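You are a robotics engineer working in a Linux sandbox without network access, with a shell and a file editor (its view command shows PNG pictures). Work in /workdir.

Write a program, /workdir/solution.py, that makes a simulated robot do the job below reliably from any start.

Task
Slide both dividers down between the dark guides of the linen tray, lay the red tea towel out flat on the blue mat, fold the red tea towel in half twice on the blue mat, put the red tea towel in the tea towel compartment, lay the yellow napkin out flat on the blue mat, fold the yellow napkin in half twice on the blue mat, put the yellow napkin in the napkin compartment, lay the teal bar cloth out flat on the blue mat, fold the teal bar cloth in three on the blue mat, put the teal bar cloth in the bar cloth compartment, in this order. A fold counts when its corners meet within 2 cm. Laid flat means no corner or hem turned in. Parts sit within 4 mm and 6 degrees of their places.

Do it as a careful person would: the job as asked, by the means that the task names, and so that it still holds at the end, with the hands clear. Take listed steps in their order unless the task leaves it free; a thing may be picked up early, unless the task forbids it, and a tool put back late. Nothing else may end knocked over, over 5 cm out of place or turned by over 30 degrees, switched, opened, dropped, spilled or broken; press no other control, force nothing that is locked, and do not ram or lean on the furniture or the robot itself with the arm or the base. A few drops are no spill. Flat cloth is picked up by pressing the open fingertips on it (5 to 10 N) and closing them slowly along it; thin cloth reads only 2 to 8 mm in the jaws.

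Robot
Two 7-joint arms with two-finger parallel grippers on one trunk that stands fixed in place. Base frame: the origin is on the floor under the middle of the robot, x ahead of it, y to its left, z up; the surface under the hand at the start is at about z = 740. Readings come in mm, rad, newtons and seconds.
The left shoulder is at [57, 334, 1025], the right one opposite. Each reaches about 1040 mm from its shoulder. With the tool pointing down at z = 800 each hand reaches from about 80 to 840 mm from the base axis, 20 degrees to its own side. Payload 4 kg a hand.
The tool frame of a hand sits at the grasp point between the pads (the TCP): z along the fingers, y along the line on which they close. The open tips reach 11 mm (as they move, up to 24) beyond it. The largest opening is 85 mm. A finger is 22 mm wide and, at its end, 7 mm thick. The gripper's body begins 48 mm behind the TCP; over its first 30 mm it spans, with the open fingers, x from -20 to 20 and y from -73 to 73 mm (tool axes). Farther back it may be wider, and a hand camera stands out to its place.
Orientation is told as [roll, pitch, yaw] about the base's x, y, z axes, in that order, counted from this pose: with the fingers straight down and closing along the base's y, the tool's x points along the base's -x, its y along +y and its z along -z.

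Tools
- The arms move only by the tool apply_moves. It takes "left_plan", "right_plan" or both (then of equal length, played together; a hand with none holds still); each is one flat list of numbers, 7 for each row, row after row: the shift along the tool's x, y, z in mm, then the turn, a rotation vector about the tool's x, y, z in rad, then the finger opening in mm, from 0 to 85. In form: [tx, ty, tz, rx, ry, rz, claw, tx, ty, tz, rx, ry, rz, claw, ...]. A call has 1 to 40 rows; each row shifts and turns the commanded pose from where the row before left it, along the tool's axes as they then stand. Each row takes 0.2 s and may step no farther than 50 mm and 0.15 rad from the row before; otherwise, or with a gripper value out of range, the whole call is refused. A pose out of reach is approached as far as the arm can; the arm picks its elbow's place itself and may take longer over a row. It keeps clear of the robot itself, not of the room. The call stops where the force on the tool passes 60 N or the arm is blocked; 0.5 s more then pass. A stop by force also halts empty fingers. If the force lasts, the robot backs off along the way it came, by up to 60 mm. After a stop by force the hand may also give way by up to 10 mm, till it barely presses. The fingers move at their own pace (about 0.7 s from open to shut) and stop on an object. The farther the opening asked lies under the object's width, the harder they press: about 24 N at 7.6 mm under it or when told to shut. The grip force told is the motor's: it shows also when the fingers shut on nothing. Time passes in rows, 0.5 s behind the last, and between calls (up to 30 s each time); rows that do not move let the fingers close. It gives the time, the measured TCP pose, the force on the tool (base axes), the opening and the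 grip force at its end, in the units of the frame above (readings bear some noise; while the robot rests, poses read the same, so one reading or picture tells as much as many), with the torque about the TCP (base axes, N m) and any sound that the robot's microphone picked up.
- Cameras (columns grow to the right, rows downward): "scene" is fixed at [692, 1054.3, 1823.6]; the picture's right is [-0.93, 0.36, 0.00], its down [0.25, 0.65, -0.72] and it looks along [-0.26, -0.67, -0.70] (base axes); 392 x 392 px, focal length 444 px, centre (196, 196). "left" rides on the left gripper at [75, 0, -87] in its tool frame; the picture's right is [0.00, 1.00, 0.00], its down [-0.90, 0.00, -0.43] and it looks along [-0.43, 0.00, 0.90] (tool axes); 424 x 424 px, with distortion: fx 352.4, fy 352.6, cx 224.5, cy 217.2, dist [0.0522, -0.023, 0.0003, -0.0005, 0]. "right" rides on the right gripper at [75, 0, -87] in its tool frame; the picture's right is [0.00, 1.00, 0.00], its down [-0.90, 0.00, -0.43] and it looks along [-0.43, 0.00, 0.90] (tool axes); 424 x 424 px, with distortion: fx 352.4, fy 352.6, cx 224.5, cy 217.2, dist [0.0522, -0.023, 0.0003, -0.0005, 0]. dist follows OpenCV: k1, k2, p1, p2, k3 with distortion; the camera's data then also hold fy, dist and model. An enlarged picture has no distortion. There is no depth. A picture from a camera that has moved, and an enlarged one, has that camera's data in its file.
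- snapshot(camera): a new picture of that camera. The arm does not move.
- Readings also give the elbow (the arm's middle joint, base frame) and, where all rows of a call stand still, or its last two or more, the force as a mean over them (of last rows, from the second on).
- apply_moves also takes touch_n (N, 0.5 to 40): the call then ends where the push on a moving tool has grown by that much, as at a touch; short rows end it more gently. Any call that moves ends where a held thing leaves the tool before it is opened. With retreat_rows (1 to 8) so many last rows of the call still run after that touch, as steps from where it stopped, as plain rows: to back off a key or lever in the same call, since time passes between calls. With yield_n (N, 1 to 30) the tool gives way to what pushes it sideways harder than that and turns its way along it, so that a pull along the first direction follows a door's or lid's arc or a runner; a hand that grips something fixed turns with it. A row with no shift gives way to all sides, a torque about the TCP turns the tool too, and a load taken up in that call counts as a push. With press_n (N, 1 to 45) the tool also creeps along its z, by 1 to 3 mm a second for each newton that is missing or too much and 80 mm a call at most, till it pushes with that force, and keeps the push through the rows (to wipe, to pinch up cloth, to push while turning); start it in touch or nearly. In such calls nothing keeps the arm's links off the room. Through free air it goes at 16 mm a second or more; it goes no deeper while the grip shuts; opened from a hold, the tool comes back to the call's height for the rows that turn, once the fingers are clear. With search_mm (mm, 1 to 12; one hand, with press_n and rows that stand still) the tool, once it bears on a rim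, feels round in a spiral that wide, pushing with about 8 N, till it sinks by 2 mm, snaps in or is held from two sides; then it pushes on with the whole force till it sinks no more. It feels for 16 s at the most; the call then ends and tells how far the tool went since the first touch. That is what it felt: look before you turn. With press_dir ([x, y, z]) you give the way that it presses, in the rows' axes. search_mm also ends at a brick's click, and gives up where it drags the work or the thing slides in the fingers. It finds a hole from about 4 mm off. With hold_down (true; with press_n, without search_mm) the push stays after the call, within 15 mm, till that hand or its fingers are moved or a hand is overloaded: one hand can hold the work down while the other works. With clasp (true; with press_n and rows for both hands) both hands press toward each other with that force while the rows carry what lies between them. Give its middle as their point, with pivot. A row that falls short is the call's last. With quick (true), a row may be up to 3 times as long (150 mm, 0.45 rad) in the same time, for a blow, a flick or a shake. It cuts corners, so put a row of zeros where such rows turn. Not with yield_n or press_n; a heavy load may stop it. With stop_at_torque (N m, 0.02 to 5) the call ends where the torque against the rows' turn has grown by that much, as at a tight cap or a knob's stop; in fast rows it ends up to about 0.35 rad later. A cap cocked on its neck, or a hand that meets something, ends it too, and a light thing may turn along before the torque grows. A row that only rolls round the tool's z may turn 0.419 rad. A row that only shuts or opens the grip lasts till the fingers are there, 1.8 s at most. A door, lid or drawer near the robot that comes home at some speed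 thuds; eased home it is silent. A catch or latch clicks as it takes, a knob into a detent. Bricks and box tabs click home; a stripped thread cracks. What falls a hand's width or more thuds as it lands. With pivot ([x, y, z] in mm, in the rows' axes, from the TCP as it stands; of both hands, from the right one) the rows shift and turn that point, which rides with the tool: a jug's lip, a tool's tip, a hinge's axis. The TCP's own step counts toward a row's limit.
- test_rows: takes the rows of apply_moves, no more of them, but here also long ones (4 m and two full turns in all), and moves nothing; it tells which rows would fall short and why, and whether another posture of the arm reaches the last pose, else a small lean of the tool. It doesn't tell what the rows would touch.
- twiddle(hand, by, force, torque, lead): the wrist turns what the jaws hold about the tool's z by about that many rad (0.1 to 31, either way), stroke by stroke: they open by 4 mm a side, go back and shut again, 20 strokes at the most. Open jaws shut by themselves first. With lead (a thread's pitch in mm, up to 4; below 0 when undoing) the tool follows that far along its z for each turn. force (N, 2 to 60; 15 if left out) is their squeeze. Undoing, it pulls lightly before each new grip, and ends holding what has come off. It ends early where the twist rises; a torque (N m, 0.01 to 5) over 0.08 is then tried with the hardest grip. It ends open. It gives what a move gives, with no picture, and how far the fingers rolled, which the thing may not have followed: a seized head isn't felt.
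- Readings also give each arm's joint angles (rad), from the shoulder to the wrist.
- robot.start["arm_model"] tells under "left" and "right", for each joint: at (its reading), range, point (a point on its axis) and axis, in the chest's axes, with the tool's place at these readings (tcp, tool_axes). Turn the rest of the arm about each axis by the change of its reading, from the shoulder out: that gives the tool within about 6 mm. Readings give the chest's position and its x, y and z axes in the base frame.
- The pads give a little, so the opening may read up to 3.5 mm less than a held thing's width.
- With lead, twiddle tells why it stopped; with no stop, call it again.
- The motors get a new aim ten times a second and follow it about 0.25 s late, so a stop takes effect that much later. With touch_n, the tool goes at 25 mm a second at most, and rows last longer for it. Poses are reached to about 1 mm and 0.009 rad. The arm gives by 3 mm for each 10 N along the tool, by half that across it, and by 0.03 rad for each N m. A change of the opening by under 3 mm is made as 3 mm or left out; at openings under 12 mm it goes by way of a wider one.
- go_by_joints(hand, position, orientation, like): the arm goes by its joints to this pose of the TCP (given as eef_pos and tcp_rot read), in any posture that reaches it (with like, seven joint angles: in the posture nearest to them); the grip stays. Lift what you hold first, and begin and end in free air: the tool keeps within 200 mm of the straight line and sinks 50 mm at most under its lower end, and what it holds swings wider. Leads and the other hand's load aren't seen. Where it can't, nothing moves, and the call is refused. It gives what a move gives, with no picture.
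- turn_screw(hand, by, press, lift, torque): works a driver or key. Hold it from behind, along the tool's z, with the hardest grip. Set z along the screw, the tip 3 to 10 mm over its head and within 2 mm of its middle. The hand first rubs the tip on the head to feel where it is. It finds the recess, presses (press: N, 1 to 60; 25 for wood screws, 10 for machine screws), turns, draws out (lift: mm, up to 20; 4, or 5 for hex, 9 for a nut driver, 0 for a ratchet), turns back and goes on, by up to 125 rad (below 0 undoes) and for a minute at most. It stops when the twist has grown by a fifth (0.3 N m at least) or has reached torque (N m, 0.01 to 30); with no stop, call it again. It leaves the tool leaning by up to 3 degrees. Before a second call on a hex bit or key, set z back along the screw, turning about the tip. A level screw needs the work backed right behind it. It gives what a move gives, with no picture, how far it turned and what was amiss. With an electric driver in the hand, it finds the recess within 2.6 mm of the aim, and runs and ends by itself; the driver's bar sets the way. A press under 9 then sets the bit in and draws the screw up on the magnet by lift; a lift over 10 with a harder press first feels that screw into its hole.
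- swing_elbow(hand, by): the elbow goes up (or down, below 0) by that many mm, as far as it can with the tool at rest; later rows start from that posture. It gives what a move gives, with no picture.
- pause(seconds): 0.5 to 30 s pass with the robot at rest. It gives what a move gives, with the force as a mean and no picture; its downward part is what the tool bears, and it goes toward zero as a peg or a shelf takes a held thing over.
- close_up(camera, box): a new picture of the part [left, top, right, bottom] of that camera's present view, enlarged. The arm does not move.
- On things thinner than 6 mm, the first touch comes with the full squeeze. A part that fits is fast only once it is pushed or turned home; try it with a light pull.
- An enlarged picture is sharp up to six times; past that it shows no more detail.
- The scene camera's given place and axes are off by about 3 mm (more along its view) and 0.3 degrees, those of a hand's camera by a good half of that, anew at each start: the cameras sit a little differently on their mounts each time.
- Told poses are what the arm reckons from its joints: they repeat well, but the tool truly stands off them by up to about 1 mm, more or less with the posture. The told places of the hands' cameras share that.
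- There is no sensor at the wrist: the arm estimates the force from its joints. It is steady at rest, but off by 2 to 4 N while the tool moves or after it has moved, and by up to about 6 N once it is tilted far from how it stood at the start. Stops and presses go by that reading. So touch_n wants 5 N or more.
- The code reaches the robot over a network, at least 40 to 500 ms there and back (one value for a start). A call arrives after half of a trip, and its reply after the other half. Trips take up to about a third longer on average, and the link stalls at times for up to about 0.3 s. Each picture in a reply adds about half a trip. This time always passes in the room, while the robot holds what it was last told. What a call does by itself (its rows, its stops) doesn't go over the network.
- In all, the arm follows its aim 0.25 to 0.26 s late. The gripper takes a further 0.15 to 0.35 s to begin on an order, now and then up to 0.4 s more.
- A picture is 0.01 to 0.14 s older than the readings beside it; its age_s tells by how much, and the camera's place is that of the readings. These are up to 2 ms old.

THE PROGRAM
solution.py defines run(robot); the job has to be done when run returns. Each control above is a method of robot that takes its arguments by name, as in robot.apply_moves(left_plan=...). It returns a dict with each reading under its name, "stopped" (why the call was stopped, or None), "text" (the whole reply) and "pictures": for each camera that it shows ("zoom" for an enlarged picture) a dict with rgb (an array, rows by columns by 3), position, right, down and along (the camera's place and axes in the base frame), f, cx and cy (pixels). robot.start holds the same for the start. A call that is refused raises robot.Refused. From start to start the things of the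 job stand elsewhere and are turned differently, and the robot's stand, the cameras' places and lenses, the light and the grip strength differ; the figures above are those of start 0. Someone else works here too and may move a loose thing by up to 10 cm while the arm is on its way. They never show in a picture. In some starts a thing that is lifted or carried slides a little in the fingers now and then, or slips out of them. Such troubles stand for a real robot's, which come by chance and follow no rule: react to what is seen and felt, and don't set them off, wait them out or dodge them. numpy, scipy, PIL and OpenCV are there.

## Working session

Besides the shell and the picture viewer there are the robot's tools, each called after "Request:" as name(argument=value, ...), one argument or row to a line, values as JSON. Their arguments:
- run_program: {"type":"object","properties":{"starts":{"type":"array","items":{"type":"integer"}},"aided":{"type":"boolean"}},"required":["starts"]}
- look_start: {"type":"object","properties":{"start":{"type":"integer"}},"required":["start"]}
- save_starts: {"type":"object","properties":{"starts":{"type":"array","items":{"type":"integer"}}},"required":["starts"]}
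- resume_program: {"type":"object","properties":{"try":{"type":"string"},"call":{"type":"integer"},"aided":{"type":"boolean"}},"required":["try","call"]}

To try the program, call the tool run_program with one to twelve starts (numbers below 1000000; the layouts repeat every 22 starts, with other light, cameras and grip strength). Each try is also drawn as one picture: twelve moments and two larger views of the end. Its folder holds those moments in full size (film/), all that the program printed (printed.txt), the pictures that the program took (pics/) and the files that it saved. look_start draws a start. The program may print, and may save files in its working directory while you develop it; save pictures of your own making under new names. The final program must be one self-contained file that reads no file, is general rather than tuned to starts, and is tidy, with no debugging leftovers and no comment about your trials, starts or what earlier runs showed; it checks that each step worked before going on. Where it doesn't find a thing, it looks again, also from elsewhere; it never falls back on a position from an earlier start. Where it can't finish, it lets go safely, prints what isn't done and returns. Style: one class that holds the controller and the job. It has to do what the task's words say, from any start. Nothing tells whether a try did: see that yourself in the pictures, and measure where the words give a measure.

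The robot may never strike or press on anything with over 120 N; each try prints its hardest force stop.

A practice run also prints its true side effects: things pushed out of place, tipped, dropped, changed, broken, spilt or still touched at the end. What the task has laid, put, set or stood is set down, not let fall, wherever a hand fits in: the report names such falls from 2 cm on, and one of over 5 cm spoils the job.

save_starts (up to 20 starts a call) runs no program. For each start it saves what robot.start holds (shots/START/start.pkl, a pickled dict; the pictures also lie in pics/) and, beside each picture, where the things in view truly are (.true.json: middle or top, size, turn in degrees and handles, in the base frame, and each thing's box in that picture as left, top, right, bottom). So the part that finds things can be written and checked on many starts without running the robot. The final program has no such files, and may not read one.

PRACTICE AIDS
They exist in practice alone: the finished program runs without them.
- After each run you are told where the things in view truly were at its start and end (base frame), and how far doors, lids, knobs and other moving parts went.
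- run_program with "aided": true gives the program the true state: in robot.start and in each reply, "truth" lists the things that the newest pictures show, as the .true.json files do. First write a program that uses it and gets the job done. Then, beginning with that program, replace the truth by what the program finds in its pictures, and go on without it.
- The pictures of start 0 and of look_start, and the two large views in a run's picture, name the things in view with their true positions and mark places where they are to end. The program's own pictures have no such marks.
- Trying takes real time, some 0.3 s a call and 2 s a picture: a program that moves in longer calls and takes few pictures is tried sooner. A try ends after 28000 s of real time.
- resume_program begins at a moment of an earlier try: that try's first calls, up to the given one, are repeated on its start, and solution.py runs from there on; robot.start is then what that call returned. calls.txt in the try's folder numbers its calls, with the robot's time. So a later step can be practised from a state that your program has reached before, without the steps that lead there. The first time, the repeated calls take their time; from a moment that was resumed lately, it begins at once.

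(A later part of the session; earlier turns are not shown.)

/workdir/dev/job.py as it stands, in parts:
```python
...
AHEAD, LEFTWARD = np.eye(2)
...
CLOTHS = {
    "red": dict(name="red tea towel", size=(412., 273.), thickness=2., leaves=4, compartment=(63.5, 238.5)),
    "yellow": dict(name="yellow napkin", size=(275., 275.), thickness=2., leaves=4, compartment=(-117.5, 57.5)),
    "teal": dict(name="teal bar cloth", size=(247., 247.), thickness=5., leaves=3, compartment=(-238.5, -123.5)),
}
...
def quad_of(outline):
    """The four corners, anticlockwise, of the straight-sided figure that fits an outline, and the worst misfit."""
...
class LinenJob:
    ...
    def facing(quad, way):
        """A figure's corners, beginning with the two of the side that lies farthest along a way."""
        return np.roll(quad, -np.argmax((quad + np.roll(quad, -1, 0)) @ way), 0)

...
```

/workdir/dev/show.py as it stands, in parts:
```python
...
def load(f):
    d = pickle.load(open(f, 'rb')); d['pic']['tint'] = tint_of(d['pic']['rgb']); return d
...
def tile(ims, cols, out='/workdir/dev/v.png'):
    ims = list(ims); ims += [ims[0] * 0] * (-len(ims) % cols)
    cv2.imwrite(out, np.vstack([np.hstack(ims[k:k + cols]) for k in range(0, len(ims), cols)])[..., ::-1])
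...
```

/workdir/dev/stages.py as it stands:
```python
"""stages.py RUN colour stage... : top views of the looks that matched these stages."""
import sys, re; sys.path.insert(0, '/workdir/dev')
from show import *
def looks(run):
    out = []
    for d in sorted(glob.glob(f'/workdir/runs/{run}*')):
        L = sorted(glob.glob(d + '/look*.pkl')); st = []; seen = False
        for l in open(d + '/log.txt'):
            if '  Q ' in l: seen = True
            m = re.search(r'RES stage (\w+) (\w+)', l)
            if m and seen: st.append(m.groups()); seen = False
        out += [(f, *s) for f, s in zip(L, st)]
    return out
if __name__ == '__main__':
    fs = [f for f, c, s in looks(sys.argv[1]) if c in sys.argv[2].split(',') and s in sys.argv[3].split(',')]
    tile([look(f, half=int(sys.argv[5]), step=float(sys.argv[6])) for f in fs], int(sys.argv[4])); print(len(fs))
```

```bash
cd /workdir; python3 -c "
import pickle,glob
s=pickle.load(open(sorted(glob.glob('shots/*/start.pkl'))[0],'rb'))
for j in s['arm_model']['right']['joints'] if isinstance(s['arm_model']['right'],dict) and 'joints' in s['arm_model']['right'] else [s['arm_model']['right']]: print(j)
"; grep "joint 4" runs/063_start1{09,15}/log.txt | sed -E 's/F\[[^]]*\]//g' | cut -c20-330 | head -12; grep -B3 "REFUSED" runs/063_start107/log.txt | cut -c1-250
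```

```text
{'at': [-0.22358, 0.55798, -0.88209, 1.41878, 0.43075, 1.36415, 2.47226], 'range': [[-3.05433, 3.05433], [-2.19911, 2.19911], [-3.05433, 3.05433], [0.03491, 2.53073], [-3.05433, 3.05433], [-2.04204, 2.04204], [-3.05433, 3.05433]], 'point': [[60.0, -330.0, -128.4], [58.8, -335.2, 0.0], [166.0, -366.2, 178.5], [271.4, -386.0, 359.6], [428.2, -254.3, 319.6], [509.3, -189.8, 298.0], [509.4, -189.5, 130.6]], 'axis': [[0.0, 0.0, 1.0], [0.2217, 0.9751, 0.0], [-0.5162, 0.1174, -0.8484], [-0.4977, 0.765, 0.4087], [-0.7671, -0.6082, 0.2041], [-0.6213, 0.7836, -0.0001], [-0.0009, -0.0006, 1.0]], 'slides': [False, False, False, False, False, False, False], 'tcp': [509.5, -189.4, -11.5], 'tool_axes': [[-1.0, -0.001, -0.0009], [-0.001, 1.0, 0.0006], [0.0009, 0.0006, -1.0]]}
og.txt:[249   521  990]     . apply 8  r[ 326 -105  785] w56.3  j[-1.   2.1 -1.5  2.5 -1.1 -0.9  1.5] right hand out of reach, approached as far as the arm can: row 4 (row 4: joint 4 at its end (1 is at the shoulder); short by 17.0 mm and 0.0 rad)
og.txt:[250   523  991]     . apply 18  l[427 108 915] w84.8  j[ 0.1  0.4 -0.3  1.9 -0.3  0.8 -1.5] r[ 329 -105  795] w85.1  j[-1.   2.  -1.5  2.5 -1.2 -0.9  1.5] right hand out of reach, approached as far as the arm can: row 1 (row 1: joint 4 at its end (1 is at the shoulder); short by 22.0 mm and 0.0 rad)
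og.txt:[255   534  999]     . apply 15  l[404 -25 861] w56.0  j[ 0.5  0.7 -0.3  1.4 -0.   1.1 -1.9] r[ 380 -168  888] w56.3  j[-1.1  1.3 -1.5  2.5 -1.2 -0.4  1. ] right hand out of reach, approached as far as the arm can: row 14 (row 14: joint 4 at its end (1 is at the shoulder); short by 17.0 mm and 0.105 rad
og.txt:[256   536 1000]     . apply 1  l[402 -27 836] w56.0  j[ 0.5  0.8 -0.3  1.5 -0.   1.1 -1.9] r[ 380 -168  885] w56.3  j[-1.1  1.3 -1.5  2.5 -1.2 -0.4  1. ] right hand out of reach, approached as far as the arm can: row 1 (row 1: joint 4 at its end (1 is at the shoulder); short by 14.0 mm and 0.087 rad)
og.txt:[261   551 1010]     . apply 15  l[402 -26 859] w56.0  j[ 0.5  0.8 -0.3  1.4  0.   1.1 -1.9] r[ 376 -179  880] w56.3  j[-1.2  1.3 -1.4  2.5 -1.1 -0.3  1. ] right hand out of reach, approached as far as the arm can: row 14 (row 14: joint 4 at its end (1 is at the shoulder); short by 13.0 mm and 0.052 rad
og.txt:[262   552 1010]     . apply 1  l[401 -26 836] w56.0  j[ 0.5  0.8 -0.3  1.5  0.   1.  -1.9] r[ 377 -178  878] w56.3  j[-1.2  1.4 -1.5  2.5 -1.2 -0.4  1.1] right hand out of reach, approached as far as the arm can: row 1 (row 1: joint 4 at its end (1 is at the shoulder); short by 10.0 mm and 0.052 rad)
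og.txt:[269   568 1046]     . apply 6  r[384 -69 784] w56.0  j[-0.8  2.1 -1.5  2.5 -0.7 -1.   1. ] right hand out of reach, approached as far as the arm can: row 3 (row 3: joint 4 at its end (1 is at the shoulder); short by 4.0 mm and 0.0 rad)
og.txt:[274   574 1065]     . apply 8  r[385 -70 784] w56.3  j[-0.8  2.1 -1.5  2.5 -0.7 -1.   1. ] right hand out of reach, approached as far as the arm can: row 1 (row 1: joint 4 at its end (1 is at the shoulder); short by 9.0 mm and 0.0 rad) the right upper arm leant on something, up to 22 N
og.txt:[278   548 1031]     . apply 4  r[ 321 -152  784] w56.4  j[-1.2  1.7 -1.1  2.5 -1.  -0.4  1.4] right hand out of reach, approached as far as the arm can: row 4 (row 4: joint 4 at its end (1 is at the shoulder); short by 9.0 mm and 0.0 rad)
og.txt:[280   550 1036]     . apply 8  r[ 320 -153  784] w2.4  j[-1.2  1.7 -1.2  2.5 -1.  -0.4  1.5] right hand out of reach, approached as far as the arm can: row 1 (row 1: joint 4 at its end (1 is at the shoulder); short by 8.0 mm and 0.0 rad)
og.txt:[284   556 1053]     . apply 7  r[ 312 -159  780] w56.4  j[-1.3  2.1 -1.5  2.5 -1.4 -1.   1.8] right hand out of reach, approached as far as the arm can: row 6 (row 6: joint 4 at its end (1 is at the shoulder); short by 8.0 mm and 0.0 rad)
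og.txt:[290   565 1064]     . apply 14  l[ 382 -100  915] w56.0  j[ 0.9  0.7  0.2  1.2 -0.3  1.3 -1.8] r[ 343 -264  930] w56.0  j[-1.6  1.  -1.8  2.5 -2.1 -0.4  1.4] right hand out of reach, approached as far as the arm can: row 10 (row 10: joint 4 at its end (1 is at the shoulder); short by 5.0 mm and 0.035 r
[394   653 1081]     . apply 3  r[376 -72 903] w50.4 F[-0.4  0.  -0.1] j[ 3.  -0.8  1.9  1.9  0.8  1.1 -2.9]
[395   656 1083]     . apply 9  r[ 401 -401 1065] w50.4 F[-0.2  1.1 -0.1] j[ 1.9 -0.7  1.3  1.7  0.7  1.7 -2.2]
[396   657 1084]     . apply 1  l[ 400  410 1066] w85.0 F[ 0.2 -2.7 -0.8] j[-1.3  0.4 -1.5  1.7 -2.7 -1.5  1.3] r[ 401 -400 1065] w50.4 F[-0.7  0.6  0.1] j[ 1.9 -0.7  1.3  1.7  0.7  1.7 -2.2]
[397   657 1085] REFUSED go_by_joints it found no way there; nothing moved
```

```bash
cd /workdir; for r in 063_start104:327 062_start99:340 062_start103:321; do d=${r%:*}; c=${r#*:}; grep -B16 -E "^\[$c .*left the tool" runs/$d/log.txt | sed -E 's/j\[[^]]*\]//g' | cut -c1-200; echo; done; echo; grep -A4 "> stretch" runs/063_start*/log.txt | grep -E "apply|< stretch" | sed -E 's/j\[[^]]*\]//g; s/runs.063_start//; s/log.txt//' | cut -c1-170 | head -70
```

```text
[319   645 1321]     . apply 17  r[440 -53 930] w1.5 F[ 2.8 -1.4  0.2] 
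[319   645 1321] slid 1.5 -28
[320   654 1337]     . apply 11  r[440 -67 930] w1.5 F[ 2.4 -0.5  0.3] 
[320   654 1337] slid 1.5 -43
[321   662 1353]     . apply 11  r[440 -81 936] w2.0 F[2.  0.9 0.6] 
[321   662 1353] slid 2.0 -57
[322   665 1359]     . apply 11  r[439 -94 941] w0.0 F[ 2.  -0.4  1.7] 
[322   665 1359] slid 0.0 -70
[323   668 1364]     . apply 8  r[ 440 -114 1126] w40.0 F[1.7 1.7 1.6] 
[324   670 1368]     . apply 5  r[ 439  -20 1126] w40.0 F[2.9 0.3 0.8] 
[325   679 1389]     . apply 17  r[441 -75 934] w2.0 F[2.3 0.9 0.3] 
[325   679 1389] slid 2.0 -51
[325   679 1389] < trace_hem 275.00
[325   679 1389] > lay_out right yellow 0.75
[326   681 1395]     . apply 8  l[ 400  193 1050] w1.5 F[-1.9 -2.7  0. ]  r[ 400  -72 1055] w2.0 F[ 3.1  3.  -0.1] 
[326   681 1395] > stretch 270.00
[327   683 1400]     . apply 6 {'touch_n': 5} l[ 401  218 1051] w1.5 F[-0.4 -1.  -2.2]  r[ 402  -96 1055] w0.0 F[ 2.7 -1.   1.4]  stopped in row 6 (right hand): the held thing left the tool; the comma

[332   611 1861]     . apply 17  l[439  30 924] w1.7 F[-0.2  0.5  0.3] 
[332   611 1861] slid 1.7 6
[333   619 1885]     . apply 11  l[439  43 925] w2.0 F[ 0.3 -0.5 -0.2] 
[333   619 1885] slid 2.0 20
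[334   627 1909]     . apply 11  l[440  58 927] w1.7 F[-0.2 -0.3 -2.5] 
[334   627 1909] slid 1.7 35
[335   631 1920]     . apply 11  l[439  72 929] w0.0 F[ 1.1  0.3 -0.7] 
[335   631 1920] slid 0.0 48
[336   633 1927]     . apply 8  l[ 438  114 1126] w40.0 F[-0.8 -1.2 -4.2] 
[337   635 1933]     . apply 5  l[ 440   20 1125] w40.0 F[-0.1 -0.9 -1.6] 
[338   645 1962]     . apply 23  l[438  52 926] w2.0 F[ 0.5 -1.6 -1.3] 
[338   645 1962] slid 2.0 28
[338   645 1962] < trace_hem 275.00
[338   645 1962] > lay_out left yellow 0.64
[339   648 1970]     . apply 8  l[ 399  192 1057] w2.0 F[ 0.2 -5.1 -2.8]  r[ 400  -73 1050] w1.7 F[0.6 6.2 4.1] 
[339   648 1970] > stretch 270.00
[340   649 1977]     . apply 6 {'touch_n': 5} l[ 401  221 1057] w0.0 F[ 0.  -0.9 -0.7]  r[ 402 -101 1050] w1.7 F[-0.8  1.7  4. ]  stopped in row 6 (left hand): the held thing left the tool; the comman

[313   671 1855]     . apply 11  l[440 -26 926] w1.6 F[-4.7 -1.6  5.7] 
[313   671 1855] slid 1.6 20
[314   680 1882]     . apply 11  l[440 -12 927] w1.6 F[-4.  -2.9  4.4] 
[314   680 1882] slid 1.6 34
[315   689 1908]     . apply 11  l[439   1 930] w1.9 F[-3.6 -2.1  4.5] 
[315   689 1908] slid 1.9 47
[316   692 1920]     . apply 11  l[440  16 935] w0.0 F[-4.3 -0.7  5. ] 
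[316   692 1920] slid 0.0 63
[317   695 1929]     . apply 8  l[ 441   44 1126] w40.0 F[-3.9 -1.5  2.6] 
[318   696 1936]     . apply 5  l[ 439  -51 1127] w40.0 F[-4.4 -0.7  3.8] 
[319   708 1971]     . apply 24  l[440  -3 928] w1.9 F[-4.7 -1.   5.3] 
[319   708 1971] slid 1.9 43
[319   708 1971] < trace_hem 275.00
[319   708 1971] > lay_out left yellow 0.44
[320   710 1981]     . apply 8  l[ 401  123 1062] w1.9 F[-2.7 -5.1  1.4]  r[ 400 -141 1049] w1.6 F[ 1.   4.  -1.1] 
[320   710 1981] > stretch 270.00
[321   712 1988]     . apply 6 {'touch_n': 5} l[ 402  150 1062] w0.0 F[-3.4 -1.4  2.8]  r[ 401 -169 1049] w1.6 F[ 2.5  0.4 -2.8]  stopped in row 6 (left hand): the held thing left the tool; the comman


104/-[158   349  599]     . apply 5 {'touch_n': 5} l[ 401  237 1048] w2.0 F[-1.8 -2.7 -1.3]  r[ 400 -177 1067] w2.0 F[ 1.3  2.2 -0.7]  stopped in row 4 (right hand): the 
104/-[158   349  599] < stretch [-1.42 14.07]
104/-[159   352  608]     . apply 14  l[ 232  235 1036] w2.0 F[ 0.4  0.9 -0.5]  r[ 246 -162 1053] w2.0 F[ 2.1 -1.2  1.5] 
104/-[160   354  611]     . apply 4 {'touch_n': 5} l[ 232  238 1037] w2.0 F[-0.7 -2.4 -1.7]  r[ 247 -166 1053] w2.0 F[1.4 0.9 0.4]  stopped in row 3 (right hand): the for
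104/-[161   355  613]     . apply 3 {'touch_n': 5} l[ 232  241 1037] w2.0 F[ 0.  -4.7 -0.5]  r[ 247 -167 1053] w2.0 F[1.5 4.3 0.4]  stopped in row 3 (left hand): the forc
104/-[161   355  613] < stretch [-0.83  1.51]
104/-[327   683 1400]     . apply 6 {'touch_n': 5} l[ 401  218 1051] w1.5 F[-0.4 -1.  -2.2]  r[ 402  -96 1055] w0.0 F[ 2.7 -1.   1.4]  stopped in row 6 (right hand): the 
104/-[327   683 1400] < stretch [-0.17 47.98]
107/-[276   483  932] < stretch [  0.15 -20.09]
107/-[277   488  943]     . apply 21  l[ 189  182 1041] w1.8 F[ 0.2 -1.3  0.3]  r[ 197  -48 1054] w1.8 F[ 0.1 -0.4  0.4] 
107/-[278   489  946]     . apply 8 {'touch_n': 5} l[ 189  191 1041] w1.8 F[-1.3 -5.2  0.2]  r[ 197  -57 1054] w1.8 F[0.3 1.7 0.2]  stopped in row 4 (right hand): the for
107/-[278   489  946] < stretch [-0.56 11.34]
107/-[279   495  960]     . apply 25  l[475 184 771] w1.8 F[-2.1 -3.7  0.3]  r[502 -57 776] w1.8 F[-0.6  0.3 -0.1] 
108/-[298   716 1349]     . apply 5 {'touch_n': 5} l[ 402  230 1047] w2.2 F[ 2.8 -6.4  5.3]  r[ 402 -171 1066] w1.4 F[-0.6  1.9  2.7]  stopped in row 3 (left hand): the f
108/-[298   716 1349] < stretch [ 0.35 -0.32]
108/-[299   720 1359]     . apply 14  l[ 232  228 1036] w2.2 F[ 5.2 -4.3  4.9]  r[ 248 -153 1052] w1.4 F[ 1.4 -0.9  1.6] 
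108/-[300   721 1363]     . apply 6 {'touch_n': 5} l[ 232  238 1037] w2.2 F[ 1.9 -3.6  4.7]  r[ 248 -163 1052] w1.4 F[1.  2.7 2.3]  stopped in row 5 (right hand): the for
108/-[300   721 1363] < stretch [-0.26 12.84]
108/-[301   726 1377]     . apply 17  l[538 233 772] w2.2 F[ 0.1 -4.1  4.5]  r[ 551 -164  775] w1.4 F[-1.   3.1  2.3] 
109/-[154   330  590] < stretch [  0.06 -11.9 ]
109/-[155   334  600]     . apply 16  l[ 246  174 1052] w1.6 F[-0.6  0.   1.9]  r[ 237  -66 1042] w1.6 F[-0.6 -1.6 -0.1] 
109/-[156   336  604]     . apply 7 {'touch_n': 5} l[ 247  181 1053] w1.6 F[-0.3 -3.   2. ]  r[ 237  -72 1042] w1.6 F[-0.1  2.6 -0.6]  stopped in row 4 (left hand): the f
109/-[156   336  604] < stretch [-0.03  5.99]
109/-[157   341  617]     . apply 22  l[555 182 778] w1.6 F[-0.4  0.   1.3]  r[529 -68 774] w1.6 F[-1.9  0.2  1. ] 
110/-[222   528  960]     . apply 7 {'touch_n': 5} l[ 400  208 1066] w1.9 F[ 1.2 -5.   0.7]  r[ 401 -172 1049] w1.6 F[ 3.6  3.2 -1. ]  stopped in row 3 (left hand): the f
110/-[222   528  960] < stretch [-1.59 -2.1 ]
110/-[223   532  970]     . apply 13  l[ 245  202 1050] w1.9 F[ 1.  -0.6 -1.2]  r[ 233 -167 1037] w1.6 F[ 4.   0.5 -1.2] 
110/-[224   533  973]     . apply 8 {'touch_n': 5} l[ 244  208 1051] w1.9 F[ 0.7 -2.8  1.7]  r[ 232 -173 1037] w1.6 F[ 4.1  3.4 -0.4]  stopped in row 4 (left hand): the f
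110/-[224   533  973] < stretch [-0.65  3.73]
110/-[225   538  984]     . apply 18  l[551 206 775] w1.9 F[-0.7 -3.   1.1]  r[ 538 -161  779] w1.6 F[ 1.   4.  -1.5] 
110/-[272   658 1216] < stretch [ -0.08 -13.57]
110/-[273   663 1228]     . apply 19  l[ 245  206 1050] w1.6 F[1.2 1.3 0.3]  r[ 236 -170 1038] w1.6 F[ 4.2  1.1 -1.6] 
110/-[274   664 1231]     . apply 7 {'touch_n': 5} l[ 245  212 1050] w1.6 F[-1.3 -3.2  1.9]  r[ 235 -176 1038] w1.6 F[3.4 3.4 0. ]  stopped in row 3 (left hand): the forc
110/-[274   664 1231] < stretch [0.28 5.87]
110/-[275   669 1246]     . apply 23  l[551 213 776] w1.6 F[0.4 0.8 1.4]  r[ 530 -161  781] w1.6 F[ 1.9  0.8 -2. ] 
112/-[333   605 1204] < stretch [ -0. -11.]
112/-[334   609 1214]     . apply 18  l[ 246  207 1050] w2.0 F[-0.6 -2.3 -1.7]  r[ 234 -173 1038] w1.7 F[-0.3  0.9  2.3] 
112/-[335   610 1217]     . apply 7 {'touch_n': 5} l[ 246  210 1050] w2.0 F[-0.1 -1.6 -1.4]  r[ 234 -177 1038] w1.7 F[-0.8  3.6  1.1]  stopped in row 3 (right hand): the 
112/-[335   610 1217] < stretch [0.71 0.96]
112/-[336   616 1230]     . apply 23  l[552 213 777] w2.0 F[ 0.1  0.6 -1.9]  r[ 529 -163  780] w1.7 F[-0.4  1.  -1.2] 
113/-[152   291  511]     . apply 6 {'touch_n': 5} l[ 401  122 1064] w1.6 F[-0.5 -0.3 -0.8]  r[ 400 -142 1050] w1.6 F[ 0.7 -2.4  3.3]  stopped in row 3 (left hand): the f
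113/-[153   292  513]     . apply 5 {'touch_n': 5} l[ 402  122 1064] w1.6 F[ 0.6 -1.  -1.9]  r[ 400 -142 1050] w1.6 F[ 0.4 -1.9  2.7]  stopped in row 3 (right hand): the 
113/-[154   293  516]     . apply 5 {'touch_n': 5} l[ 402  122 1064] w1.6 F[-0.3 -1.5 -1.6]  r[ 400 -143 1050] w1.6 F[-1.4 -2.3  2.7]  stopped in row 3 (left hand): the f
113/-[154   293  516] < stretch [0.   2.25]
113/-[156   298  526]     . apply 5 {'touch_n': 5} l[ 245  115 1052] w1.6 F[ 0.1 -0.2 -1.1]  r[ 236 -143 1040] w1.6 F[ 1.2 -1.9  3.5]  stopped in row 3 (left hand): the f
113/-[157   299  528]     . apply 5 {'touch_n': 5} l[ 245  116 1051] w1.6 F[-0.1 -0.7 -1.1]  r[ 236 -144 1040] w1.6 F[ 0.  -0.8  2. ]  stopped in row 3 (left hand): the f
113/-[158   300  530]     . apply 5 {'touch_n': 5} l[ 245  116 1051] w1.6 F[ 0.3 -1.  -1.2]  r[ 236 -145 1040] w1.6 F[1.2 0.2 2.7]  stopped in row 2 (right hand): the for
113/-[158   300  530] < stretch [-0.25  2.25]
115/-[162   353  616] < stretch [ 0.05 -7.85]
115/-[163   356  624]     . apply 13  l[ 245   99 1053] w1.6 F[3.8 0.3 0.7]  r[ 236 -128 1040] w1.6 F[2.5 1.3 0.5] 
115/-[164   358  626]     . apply 8 {'touch_n': 5} l[ 246  106 1053] w1.6 F[ 2.1 -1.6  0.8]  r[ 236 -134 1041] w1.6 F[ 1.9  4.7 -0.4]  stopped in row 4 (right hand): the 
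115/-[164   358  626] < stretch [0.02 6.77]
115/-[165   362  637]     . apply 20  l[552 106 775] w1.6 F[ 1.8  0.4 -1.3]  r[ 532 -130  772] w1.6 F[ 2.   1.7 -0.6] 
117/-[178   339  664] < stretch [  0.06 -12.05]
117/-[179   343  674]     . apply 17  l[ 283  170 1039] w1.7 F[-0.6 -1.  -2.4]  r[ 295  -72 1052] w1.7 F[1.3 0.1 1.4] 
117/-[180   344  677]     . apply 7 {'touch_n': 5} l[ 282  179 1039] w1.7 F[-1.2 -3.1 -3. ]  r[ 296  -81 1052] w1.7 F[-0.7  4.4  2.2]  stopped in row 4 (right hand): the 
117/-[180   344  677] < stretch [-1.06 10.5 ]
117/-[181   350  691]     . apply 22  l[579 171 774] w1.7 F[-1.5 -0.9 -1.3]  r[602 -83 779] w1.7 F[-1.5  1.6  1.6] 
117/-[319   615 1287] < stretch [ 0.04 -8.83]
117/-[320   620 1300]     . apply 22  l[ 283  171 1040] w1.7 F[-0.8 -0.6 -2.9]  r[ 297  -73 1052] w2.0 F[-0.9  1.5  2.9] 
117/-[321   621 1303]     . apply 7 {'touch_n': 5} l[ 283  178 1040] w1.7 F[-0.8 -2.3 -2.1]  r[ 296  -79 1052] w2.0 F[-0.8  2.6  1.7]  stopped in row 4 (left hand): the f
117/-[321   621 1303] < stretch [1.43 7.51]
117/-[322   627 1318]     . apply 24  l[574 167 772] w1.7 F[-1.9 -0.3 -0.7]  r[603 -81 778] w2.0 F[-2.2 -1.   2.4] 
118/-[178   420  797]     . apply 7 {'touch_n': 5} l[ 399  174 1048] w1.5 F[-1.7 -0.6  1. ]  r[ 399 -211 1067] w2.0 F[-1.2  3.8 -0.2]  stopped in row 3 (left hand): the f
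118/-[178   420  797] < stretch [0.41 6.07]
118/-[179   424  808]     . apply 14  l[ 234  170 1039] w1.5 F[-1.   0.3  0.8]  r[ 246 -198 1053] w2.0 F[0.5 0.2 0.8] 
118/-[180   425  812]     . apply 7 {'touch_n': 5} l[ 233  178 1038] w1.5 F[-2.6 -2.6  1.3]  r[ 246 -205 1052] w2.0 F[ 0.5  2.9 -0.8]  stopped in row 4 (left hand): the f
118/-[180   425  812] < stretch [-1.    8.97]
118/-[181   429  826]     . apply 17  l[538 175 774] w1.5 F[-2.  -0.8  0.8]  r[ 552 -203  777] w2.0 F[-0.5  1.4  0.6] 
118/-[228   543 1046] < stretch [ -0.06 -21.81]
```

```bash
cd /workdir; cat dev/show.py; cat > dev/feat.py <<'EOF'
import sys, re, pickle; sys.path.insert(0, '/workdir/dev')
from stages import *
from job import *
rows = []
for run in sys.argv[1].split(','):
    for f, c, s in looks(run):
        L = pickle.load(open(f, 'rb')); T = L['truth']; sh = L['shape']
        if c == 'teal' or not T: continue
        P = np.array(T['own_corners']); d = np.linalg.norm(P[:, None, :2] - P[None, :, :2], axis=2); op = T['lies_open']
        kind = 0 if op > .85 else 1 if .42 < op < .6 and d.max() > 240 else 2 if .2 < op < .33 and s == '2' else -1
        if kind != int(sys.argv[2]): continue
        size = np.array(CLOTHS[c]['size']) / [[1, 1], [1, 2], [2, 2]][kind]
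        q, m = quad_of(sh['outline']); q = LinenJob.facing(q, -LEFTWARD)  # near-right, far-right, far-left, near-left
        sides = np.linalg.norm(np.roll(q, -1, 0) - q, axis=1) - np.tile(size[::-1], 2)
        blunt = np.array([np.linalg.norm(sh['outline'] - k, axis=1).min() for k in q])
        ex = np.sort(cv2.minAreaRect(sh['outline'].astype(np.float32))[1]) - np.sort(size)
        err = d.max() if kind == 2 else np.sort(d + 999 * np.eye(4), 1)[:, 0].max() if kind == 1 else P[:, 2].max() - 743
        rows.append((err, f"{f.split('/')[-2][-3:]} {c[0]} {s:4} err {err:3.0f} zmax {P[:, 2].max() - 742:2.0f} top {T['top_z'] - 742:2.0f} area {100 * (sh['area'] / size.prod() - 1):5.1f} misfit {m:4.1f} sides {sides.round().astype(int)} blunt {blunt.round().astype(int)} excess {ex.round().astype(int)}", f))
for r in sorted(rows): print(r[1])
pickle.dump([r[2] for r in sorted(rows)], open('/tmp/feat.pkl', 'wb'))
EOF
python3 dev/feat.py 061,062,063 2; echo; python3 dev/feat.py 061,062,063 1; echo; python3 dev/feat.py 061,062,063 0
```

```text
import sys, glob, pickle, os
sys.path.insert(0, '/workdir/dev')
import numpy as np, cv2
import job
from job import *
def load(f):
    d = pickle.load(open(f, 'rb')); d['pic']['tint'] = tint_of(d['pic']['rgb']); return d
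def top(pic, middle, half=220, z=744., step=1.0):
    P = grid(middle, half, step)
    u = project(pic, np.dstack([P, np.full(P.shape[:2], z)])).astype(np.float32) - .5
    im = cv2.remap(pic['rgb'], u, None, cv2.INTER_LINEAR)
    im = np.clip(im * 1.35, 0, 255).astype(np.uint8)
    return im, lambda p: (int(round((p[1] - P[0, 0, 1]) / step)), int(round((p[0] - P[0, 0, 0]) / step)))
def shot(d, n): return load(glob.glob(f'{d}/shot{n:03d}_*.pkl')[0])
def look(f, half=220, step=1.25, label=True):
    L = pickle.load(open(f, 'rb')); d = os.path.dirname(f); sh = L['shape']
    im, px = top(shot(d, L['shots'][0])['pic'], sh['middle'], half, step=step)
    for p in sh['outline'][::5]: cv2.circle(im, px(p), 0, (255, 255, 255))
    for c in sh.get('corners', []):
        cv2.circle(im, px(c['tip']), 2, (0, 255, 0), -1); x, y = px(c['tip'] - 26 * c['inward'])
        h = c.get('height')
        if label: cv2.putText(im, f"{np.degrees(c['angle']):.0f} h{'-' if h is None else int(h)}", (x - 20, y + 3), 0, .36, (0, 255, 0))
    if L['truth']:
        for j, p in enumerate(L['truth']['own_corners']):
            cv2.circle(im, px(p), 5, (255, 0, 255), 1); cv2.putText(im, str(j), (px(p)[0] + 5, px(p)[1]), 0, .36, (255, 120, 255))
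    cv2.putText(im, f"{os.path.basename(d)} {os.path.basename(f)[4:7]} {L['truth'] and L['truth']['lies_open']}", (3, 12), 0, .4, (255, 255, 0))
    return im
def tile(ims, cols, out='/workdir/dev/v.png'):
    ims = list(ims); ims += [ims[0] * 0] * (-len(ims) % cols)
    cv2.imwrite(out, np.vstack([np.hstack(ims[k:k + cols]) for k in range(0, len(ims), cols)])[..., ::-1])
if __name__ == '__main__':
    tile([look(f, step=float(sys.argv[2])) for f in sys.argv[3:]], int(sys.argv[1]))
111 y 2    err   6 zmax  4 top 31 area  -5.3 misfit  8.8 sides [-10  -2  -2   0] blunt [ 4  4 12  3] excess [1 1]
117 y 2    err   9 zmax  7 top 27 area   0.1 misfit  6.4 sides [-2 -7  3  4] blunt [4 8 3 3] excess [3 4]
117 y 2    err  10 zmax  4 top 21 area  -1.2 misfit  2.9 sides [ 4 -9  2 -4] blunt [4 1 3 2] excess [-3  5]
113 y 2    err  12 zmax  5 top 16 area   0.0 misfit  2.6 sides [-2 -3  2 -1] blunt [1 4 3 2] excess [0 3]
115 y 2    err  12 zmax  6 top 23 area  -0.8 misfit  2.5 sides [-1 -1  2 -6] blunt [4 2 3 2] excess [0 4]
t96 y 2    err  13 zmax  3 top 17 area   1.6 misfit  7.4 sides [ 8 -4  2 -4] blunt [ 3 10  2  3] excess [-2  9]
105 r 2    err  14 zmax  5 top 22 area   0.1 misfit  4.3 sides [ 4 -3 -3 -3] blunt [5 1 2 3] excess [6 0]
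110 r 2    err  14 zmax 11 top 21 area  -0.9 misfit  3.0 sides [ 0 -3 -1 -4] blunt [3 2 3 4] excess [ 3 -1]
105 r 2    err  14 zmax  5 top 22 area  -0.9 misfit  4.6 sides [ 4 -4 -3 -4] blunt [4 0 4 4] excess [ 6 -2]
112 r 2    err  16 zmax  7 top 32 area  -0.7 misfit 10.3 sides [ 2 -2 -1 -2] blunt [ 7 14  2  1] excess [4 0]
112 r 2    err  16 zmax  7 top 32 area  -1.0 misfit 10.3 sides [ 2 -5 -1 -3] blunt [ 6 14  1  1] excess [ 4 -1]
109 y 2    err  17 zmax  9 top 20 area   3.1 misfit  4.3 sides [ 4  0  2 -1] blunt [6 2 2 1] excess [2 5]
t96 r 2    err  19 zmax  5 top 28 area  -0.0 misfit  3.7 sides [ 2 -2  2 -7] blunt [5 2 2 2] excess [ 4 -2]
t97 y 2    err  19 zmax  3 top 24 area  -0.1 misfit  7.8 sides [  4 -13   5   5] blunt [9 8 2 4] excess [3 6]
t96 r 2    err  21 zmax  5 top 28 area   1.6 misfit  4.4 sides [ 3  0  2 -4] blunt [6 3 2 2] excess [4 1]
119 y 2    err  21 zmax  5 top 33 area   1.1 misfit  2.4 sides [-4 -2  8 -3] blunt [1 2 2 4] excess [-1  9]
t87 r 2    err  22 zmax 13 top 33 area  -2.7 misfit  5.2 sides [-6 -4 -1  0] blunt [5 3 6 3] excess [1 2]
t87 r 2    err  24 zmax 13 top 34 area  -0.2 misfit  6.2 sides [-3  1 -2  2] blunt [8 3 3 1] excess [2 5]
105 y 2    err  26 zmax  6 top 33 area  -0.3 misfit  9.1 sides [-2 -4  5  0] blunt [11  2  2  2] excess [3 6]
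104 r 2    err  26 zmax  5 top 22 area   3.8 misfit  8.2 sides [ 8 -2  0  3] blunt [8 1 2 2] excess [10  4]
104 r 2    err  26 zmax  5 top 23 area   2.5 misfit  7.7 sides [ 7 -2  0 -2] blunt [7 0 3 1] excess [11  1]
109 y 2    err  30 zmax  8 top 25 area   3.3 misfit  8.2 sides [10 -1 -2  2] blunt [ 7 10  1  3] excess [ 3 10]
t93 r 2    err  31 zmax  8 top 32 area   3.1 misfit  4.5 sides [ 2 -2  2  2] blunt [4 1 1 3] excess [7 3]
t93 r 2    err  31 zmax  8 top 32 area   4.9 misfit  5.1 sides [1 3 3 5] blunt [4 2 2 2] excess [8 6]
115 y 2    err  37 zmax  5 top 23 area   2.1 misfit 15.0 sides [23 -8 -5  1] blunt [20  2  2  2] excess [-1 21]
115 y 2    err  38 zmax  6 top 23 area  -2.7 misfit  7.7 sides [  1  -1   5 -12] blunt [8 2 7 2] excess [7 9]
t90 r 2    err  38 zmax  7 top 37 area   3.4 misfit  3.8 sides [-3  6  1  5] blunt [2 6 2 2] excess [4 9]
t99 y 2    err  38 zmax 10 top 27 area   0.3 misfit 15.0 sides [15 -9 -7  4] blunt [20  4  4  1] excess [ 2 13]
t90 r 2    err  39 zmax  7 top 36 area   4.0 misfit  5.5 sides [-3  6  1  9] blunt [2 6 8 2] excess [ 3 13]
110 r 2    err  40 zmax 16 top 24 area   5.3 misfit 12.3 sides [ 8  1 -2 16] blunt [16  3  4  8] excess [11 13]
110 r 2    err  40 zmax 16 top 24 area   4.9 misfit 11.2 sides [ 7  1 -3 15] blunt [15  3  3  8] excess [11 13]
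110 r 2    err  41 zmax 16 top 24 area   5.1 misfit 11.9 sides [ 7  0 -2 15] blunt [15  3  3  8] excess [10 13]
115 y 2    err  41 zmax  9 top 22 area   0.2 misfit 10.6 sides [13 -8  2 -7] blunt [10  3  6  4] excess [ 7 15]
108 r 2    err  44 zmax 18 top 23 area   6.2 misfit 16.1 sides [26 -3 -4 -1] blunt [23  1  2  1] excess [26  0]
108 r 2    err  44 zmax 18 top 23 area   7.0 misfit 16.3 sides [26 -2 -4 -1] blunt [23  2  2  1] excess [26  2]
118 r 2    err  51 zmax 12 top 37 area   1.1 misfit 14.0 sides [11 -6 -4  2] blunt [16  3  3  4] excess [11  2]
109 y 2    err  52 zmax  7 top 32 area   2.7 misfit  8.7 sides [ 8  1 -1 -2] blunt [8 8 1 5] excess [ 2 17]
t91 y 2    err  56 zmax  4 top 20 area  15.4 misfit  2.4 sides [ 4 11 15  8] blunt [1 3 4 0] excess [12 15]
103 y 2    err  59 zmax  4 top 37 area  -8.0 misfit  8.7 sides [-10   6 -14  -5] blunt [ 5  2 13  0] excess [-8 10]
t86 r 2    err  66 zmax 10 top 27 area   3.1 misfit 22.2 sides [ 16  10 -13   8] blunt [26 14  1  0] excess [17 12]
t86 r 2    err  69 zmax  9 top 25 area   4.3 misfit 21.2 sides [ 13  13 -13  11] blunt [24 14  1  1] excess [18 14]
118 r 2    err  71 zmax 14 top 36 area  10.1 misfit 24.2 sides [24  8 -4 16] blunt [29  5  2  2] excess [20 16]
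118 r 2    err  72 zmax 15 top 36 area   9.9 misfit 23.6 sides [23  7 -4 16] blunt [29  4  1  2] excess [19 16]

105 r 1    err   4 zmax  3 top 16 area  -0.2 misfit  5.0 sides [ 1 -2 -4  2] blunt [2 1 0 6] excess [4 3]
105 y 1    err   6 zmax  5 top 13 area  -0.8 misfit  3.6 sides [-4 -2 -1  3] blunt [5 4 0 2] excess [1 3]
111 y 1    err   6 zmax  2 top 21 area  -4.1 misfit  4.3 sides [-10   3  -7   3] blunt [3 5 3 3] excess [-4  3]
104 r 1    err   6 zmax  3 top 14 area   0.5 misfit  4.6 sides [ 1  0 -3  3] blunt [4 1 0 5] excess [4 4]
t96 r 1    err   7 zmax  3 top 14 area  -1.1 misfit  4.5 sides [-5 -1 -1  3] blunt [4 0 0 6] excess [3 3]
109 y 1    err   7 zmax  2 top 16 area   0.3 misfit  6.8 sides [ 1  2 -6  4] blunt [4 3 9 3] excess [2 6]
117 y 1    err   7 zmax  2 top 15 area  -0.7 misfit  9.8 sides [-2 -5 -1  6] blunt [ 3 14  3  8] excess [3 5]
112 r 1    err   8 zmax  3 top 24 area  -2.7 misfit  5.2 sides [-11  -5   3   1] blunt [5 4 0 5] excess [2 1]
115 y 1    err   9 zmax  7 top 12 area   0.6 misfit  3.8 sides [-5 -1  2  5] blunt [4 1 1 3] excess [2 5]
t96 y 1    err   9 zmax  1 top 11 area   1.2 misfit  2.8 sides [ 0 -4  0  6] blunt [3 2 1 4] excess [2 6]
103 y 1    err  11 zmax  2 top 20 area  -4.4 misfit  3.0 sides [-10   0  -7   4] blunt [4 3 3 4] excess [-6  6]
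117 y 1    err  11 zmax  3 top 17 area   1.0 misfit  6.1 sides [ 2 -1 -3  7] blunt [3 1 5 8] excess [2 6]
110 r 1    err  12 zmax  3 top 17 area  -2.9 misfit  6.4 sides [-7 -5 -4  9] blunt [8 1 0 8] excess [3 7]
t85 y 1    err  13 zmax  7 top 28 area -10.9 misfit 13.1 sides [ -3 -14 -22   6] blunt [11  3  1 12] excess [-1  4]
t97 y 1    err  13 zmax  3 top 16 area  -1.0 misfit  3.2 sides [-4 -2  0 -1] blunt [3 4 2 1] excess [1 1]
t85 y 1    err  13 zmax  6 top 22 area  -3.1 misfit  7.1 sides [-7  3 -7  5] blunt [9 2 1 3] excess [-3  6]
t99 y 1    err  14 zmax  9 top 24 area  -5.6 misfit  5.8 sides [  0  -1 -16  -1] blunt [5 8 4 1] excess [-1  1]
t87 r 1    err  15 zmax 15 top 26 area  -4.0 misfit 13.2 sides [-8 -8  0  3] blunt [12  1  1  8] excess [5 2]
113 y 1    err  15 zmax  7 top 14 area   0.2 misfit  5.8 sides [-5  1  2  1] blunt [2 8 3 1] excess [2 2]
108 r 1    err  17 zmax 21 top 21 area  -0.3 misfit  7.7 sides [ 0 -5 -5  3] blunt [5 0 0 6] excess [8 3]
t88 y 1    err  19 zmax  1 top 22 area  -1.6 misfit  9.7 sides [ -4   2 -10  11] blunt [ 3  3  1 13] excess [-1 11]
t91 y none err  20 zmax 21 top 25 area -27.2 misfit 43.0 sides [  60    4  -23 -128] blunt [ 2 29  4 20] excess [ 1 -8]
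t93 r 1    err  21 zmax 13 top 15 area  -0.9 misfit  4.0 sides [-1 -4 -2  1] blunt [4 1 1 5] excess [2 2]
t91 y 1    err  21 zmax  4 top 14 area   0.4 misfit  3.3 sides [ 2 -1 -3 -1] blunt [1 2 1 5] excess [4 1]
t90 r 1    err  21 zmax  8 top 26 area  -5.8 misfit  5.8 sides [  0  -2 -17  -1] blunt [4 5 1 2] excess [-3  1]
119 y 1    err  21 zmax  1 top 26 area   0.2 misfit 11.6 sides [ 0 -7  5  1] blunt [ 3  3 12  6] excess [6 1]
t91 y 1    err  25 zmax 20 top 20 area  -0.9 misfit 22.6 sides [-2 -9  2 14] blunt [ 6  3  6 28] excess [ 4 11]
118 r 1    err  28 zmax 13 top 28 area  -3.9 misfit  7.7 sides [-10  -5   0   2] blunt [7 5 2 3] excess [0 4]
t88 y 1    err  30 zmax  1 top 27 area  -4.7 misfit 15.1 sides [  0  -2 -16   6] blunt [ 2  6  0 20] excess [4 6]
t91 y 1    err  35 zmax  5 top 17 area   3.7 misfit  6.5 sides [-5  0 13  4] blunt [2 6 6 8] excess [12  6]
t91 y 1    err  36 zmax  4 top 23 area  -1.3 misfit 13.5 sides [  9 -17  -4   8] blunt [ 2  4  0 17] excess [10  3]
t86 r 1    err  43 zmax 11 top 18 area  -8.7 misfit  7.4 sides [-10  -3 -16   2] blunt [ 7 11  0  4] excess [-8  3]
t91 y 1    err  53 zmax  4 top 23 area   1.1 misfit 12.1 sides [  4 -11   5  -2] blunt [2 4 8 6] excess [10  9]
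t91 y 1    err  57 zmax  4 top 24 area   1.5 misfit 12.5 sides [ 5 -9  5 -3] blunt [ 2  5 14  6] excess [10  9]
t91 y 1    err  58 zmax  4 top 21 area   3.5 misfit 12.8 sides [  6 -15   8   0] blunt [1 6 2 8] excess [12  8]
t91 y 1    err  60 zmax  4 top 23 area   4.2 misfit 12.6 sides [  8 -13   7  -1] blunt [1 7 2 6] excess [13  8]
t91 y 1    err  61 zmax  7 top 23 area   4.7 misfit  9.3 sides [11 -9  6 -4] blunt [ 1 10  3  5] excess [14  4]

103 y 0    err   0 zmax  1 top  7 area  -1.4 misfit  3.4 sides [-6 -5  0 -1] blunt [1 1 3 3] excess [2 4]
107 y 0    err   0 zmax  1 top  8 area  -0.9 misfit  4.6 sides [ 0 -5 -4  0] blunt [2 3 4 3] excess [2 3]
107 y 0    err   0 zmax  1 top  8 area  -1.0 misfit  3.9 sides [ 0 -5 -4  0] blunt [2 3 3 3] excess [2 2]
107 y 0    err   0 zmax  1 top  8 area  -1.1 misfit  3.9 sides [ 0 -6 -4  0] blunt [2 3 3 3] excess [2 3]
107 y 0    err   0 zmax  1 top  8 area  -1.1 misfit  4.0 sides [ 0 -5 -4  0] blunt [2 4 4 3] excess [2 3]
107 y 0    err   0 zmax  1 top  8 area  -1.1 misfit  4.7 sides [ 0 -5 -4  0] blunt [1 3 3 3] excess [2 3]
107 y 0    err   0 zmax  1 top  8 area  -1.1 misfit  4.7 sides [ 0 -6 -4 -1] blunt [1 3 3 2] excess [2 3]
107 y 0    err   0 zmax  1 top  8 area  -1.2 misfit  4.0 sides [ 0 -5 -4  0] blunt [2 3 4 3] excess [1 2]
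107 y 0    err   0 zmax  1 top  8 area  -1.3 misfit  3.9 sides [ 0 -6 -5 -1] blunt [2 3 3 2] excess [1 3]
107 y 0    err   0 zmax  1 top  8 area  -1.4 misfit  4.6 sides [ 0 -6 -4 -1] blunt [1 3 3 2] excess [2 2]
108 r 0    err   0 zmax  1 top 12 area  -2.1 misfit  5.1 sides [-5 -7 -5  0] blunt [3 3 0 3] excess [2 2]
109 y 0    err   0 zmax  1 top  6 area  -0.8 misfit  4.9 sides [-5 -1  0 -2] blunt [2 4 3 2] excess [2 3]
111 y 0    err   0 zmax  1 top  6 area   0.6 misfit  3.5 sides [-2 -1  1  1] blunt [2 1 2 2] excess [3 4]
112 r 0    err   0 zmax  1 top  9 area  -2.8 misfit  4.5 sides [ -8 -11  -1  -3] blunt [6 1 1 5] excess [ 1 -1]
119 y 0    err   0 zmax  1 top  6 area  -2.1 misfit  4.9 sides [-6 -5 -2 -2] blunt [2 3 2 3] excess [-1  2]
t88 y 0    err   0 zmax  1 top  7 area  -0.9 misfit  3.4 sides [-7 -2  0  1] blunt [3 4 3 4] excess [1 3]
t96 r 0    err   0 zmax  1 top  6 area  -0.6 misfit  2.8 sides [-2 -5 -2  1] blunt [3 2 4 4] excess [1 4]
t96 y 0    err   0 zmax  1 top  8 area  -2.3 misfit  4.3 sides [-3 -8 -1 -4] blunt [2 2 2 1] excess [-1  7]
117 y 0    err   1 zmax  2 top  7 area  -1.2 misfit  5.3 sides [ 3 -4 -7 -2] blunt [2 4 2 2] excess [3 3]
117 y 0    err   1 zmax  2 top  8 area  -1.5 misfit  6.0 sides [-2 -6 -6  1] blunt [1 2 2 7] excess [1 3]
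118 r 0    err   1 zmax  2 top 12 area  -2.3 misfit  4.6 sides [ -6 -12  -1   1] blunt [4 0 5 2] excess [1 2]
t97 y 0    err   1 zmax  2 top  5 area  -2.4 misfit  3.2 sides [-6 -5 -1 -6] blunt [2 1 4 1] excess [1 1]
105 r 0    err   2 zmax  3 top  5 area  -0.8 misfit  3.3 sides [-2 -4 -1 -2] blunt [1 1 3 4] excess [3 1]
105 y 0    err   2 zmax  3 top  8 area  -3.0 misfit  6.6 sides [-8 -4 -2 -8] blunt [2 4 1 0] excess [-2  5]
118 r none err   2 zmax  3 top 13 area  -1.7 misfit  5.0 sides [-4 -6 -4 -2] blunt [2 5 5 2] excess [1 4]
t91 y 0    err   2 zmax  3 top  9 area  -2.8 misfit  5.3 sides [-9 -3 -7 -2] blunt [2 1 6 5] excess [-2  1]
110 r 0    err   3 zmax  4 top  8 area  -1.7 misfit  5.3 sides [ -8 -12   1   2] blunt [3 2 1 6] excess [3 3]
115 y 0    err   3 zmax  4 top 11 area  -2.2 misfit  7.3 sides [-4 -5 -1 -3] blunt [2 4 8 4] excess [1 3]
t85 y 0    err   3 zmax  4 top 16 area  -1.9 misfit  5.7 sides [-11   3   2  -7] blunt [6 8 1 2] excess [2 2]
104 r 0    err   4 zmax  5 top  7 area  -0.3 misfit  3.0 sides [-1 -1 -1 -1] blunt [2 1 4 3] excess [2 3]
t91 y 0    err   4 zmax  5 top 10 area  -2.9 misfit  6.1 sides [-12  -3  -4   0] blunt [2 3 5 4] excess [-3  2]
t90 r 0    err   5 zmax  6 top 11 area  -4.2 misfit  5.9 sides [-13  -4  -4  -9] blunt [2 7 1 1] excess [-1 -2]
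106 r none err   6 zmax  7 top 11 area  -2.0 misfit  7.6 sides [ -5 -10  -5   4] blunt [8 1 2 6] excess [2 5]
113 y 0    err   6 zmax  7 top  7 area  -1.0 misfit  3.0 sides [-3 -4 -1 -2] blunt [2 1 3 3] excess [0 7]
t99 y 0    err   7 zmax  8 top  8 area  -2.4 misfit  6.8 sides [-11  -7   1  -1] blunt [3 1 2 4] excess [1 3]
t93 r 0    err  10 zmax 11 top 11 area  -2.3 misfit  8.5 sides [-9 -6 -2 -3] blunt [3 0 1 6] excess [ 2 -1]
t87 r 0    err  13 zmax 14 top 14 area  -4.9 misfit  9.2 sides [-13  -5  -7  -7] blunt [ 8 11  3  1] excess [-2  2]
t86 r 0    err  14 zmax 15 top 15 area  -4.1 misfit  5.0 sides [-14  -7  -5  -2] blunt [4 7 4 2] excess [-2  0]
102 r none err  18 zmax 19 top 19 area  -5.3 misfit 18.6 sides [ -6 -12 -10  -8] blunt [23  7  3  2] excess [-1 -1]
110 r none err  18 zmax 19 top 19 area  -4.4 misfit  8.8 sides [ -9  -3 -14  -5] blunt [4 3 0 1] excess [-1  3]
```

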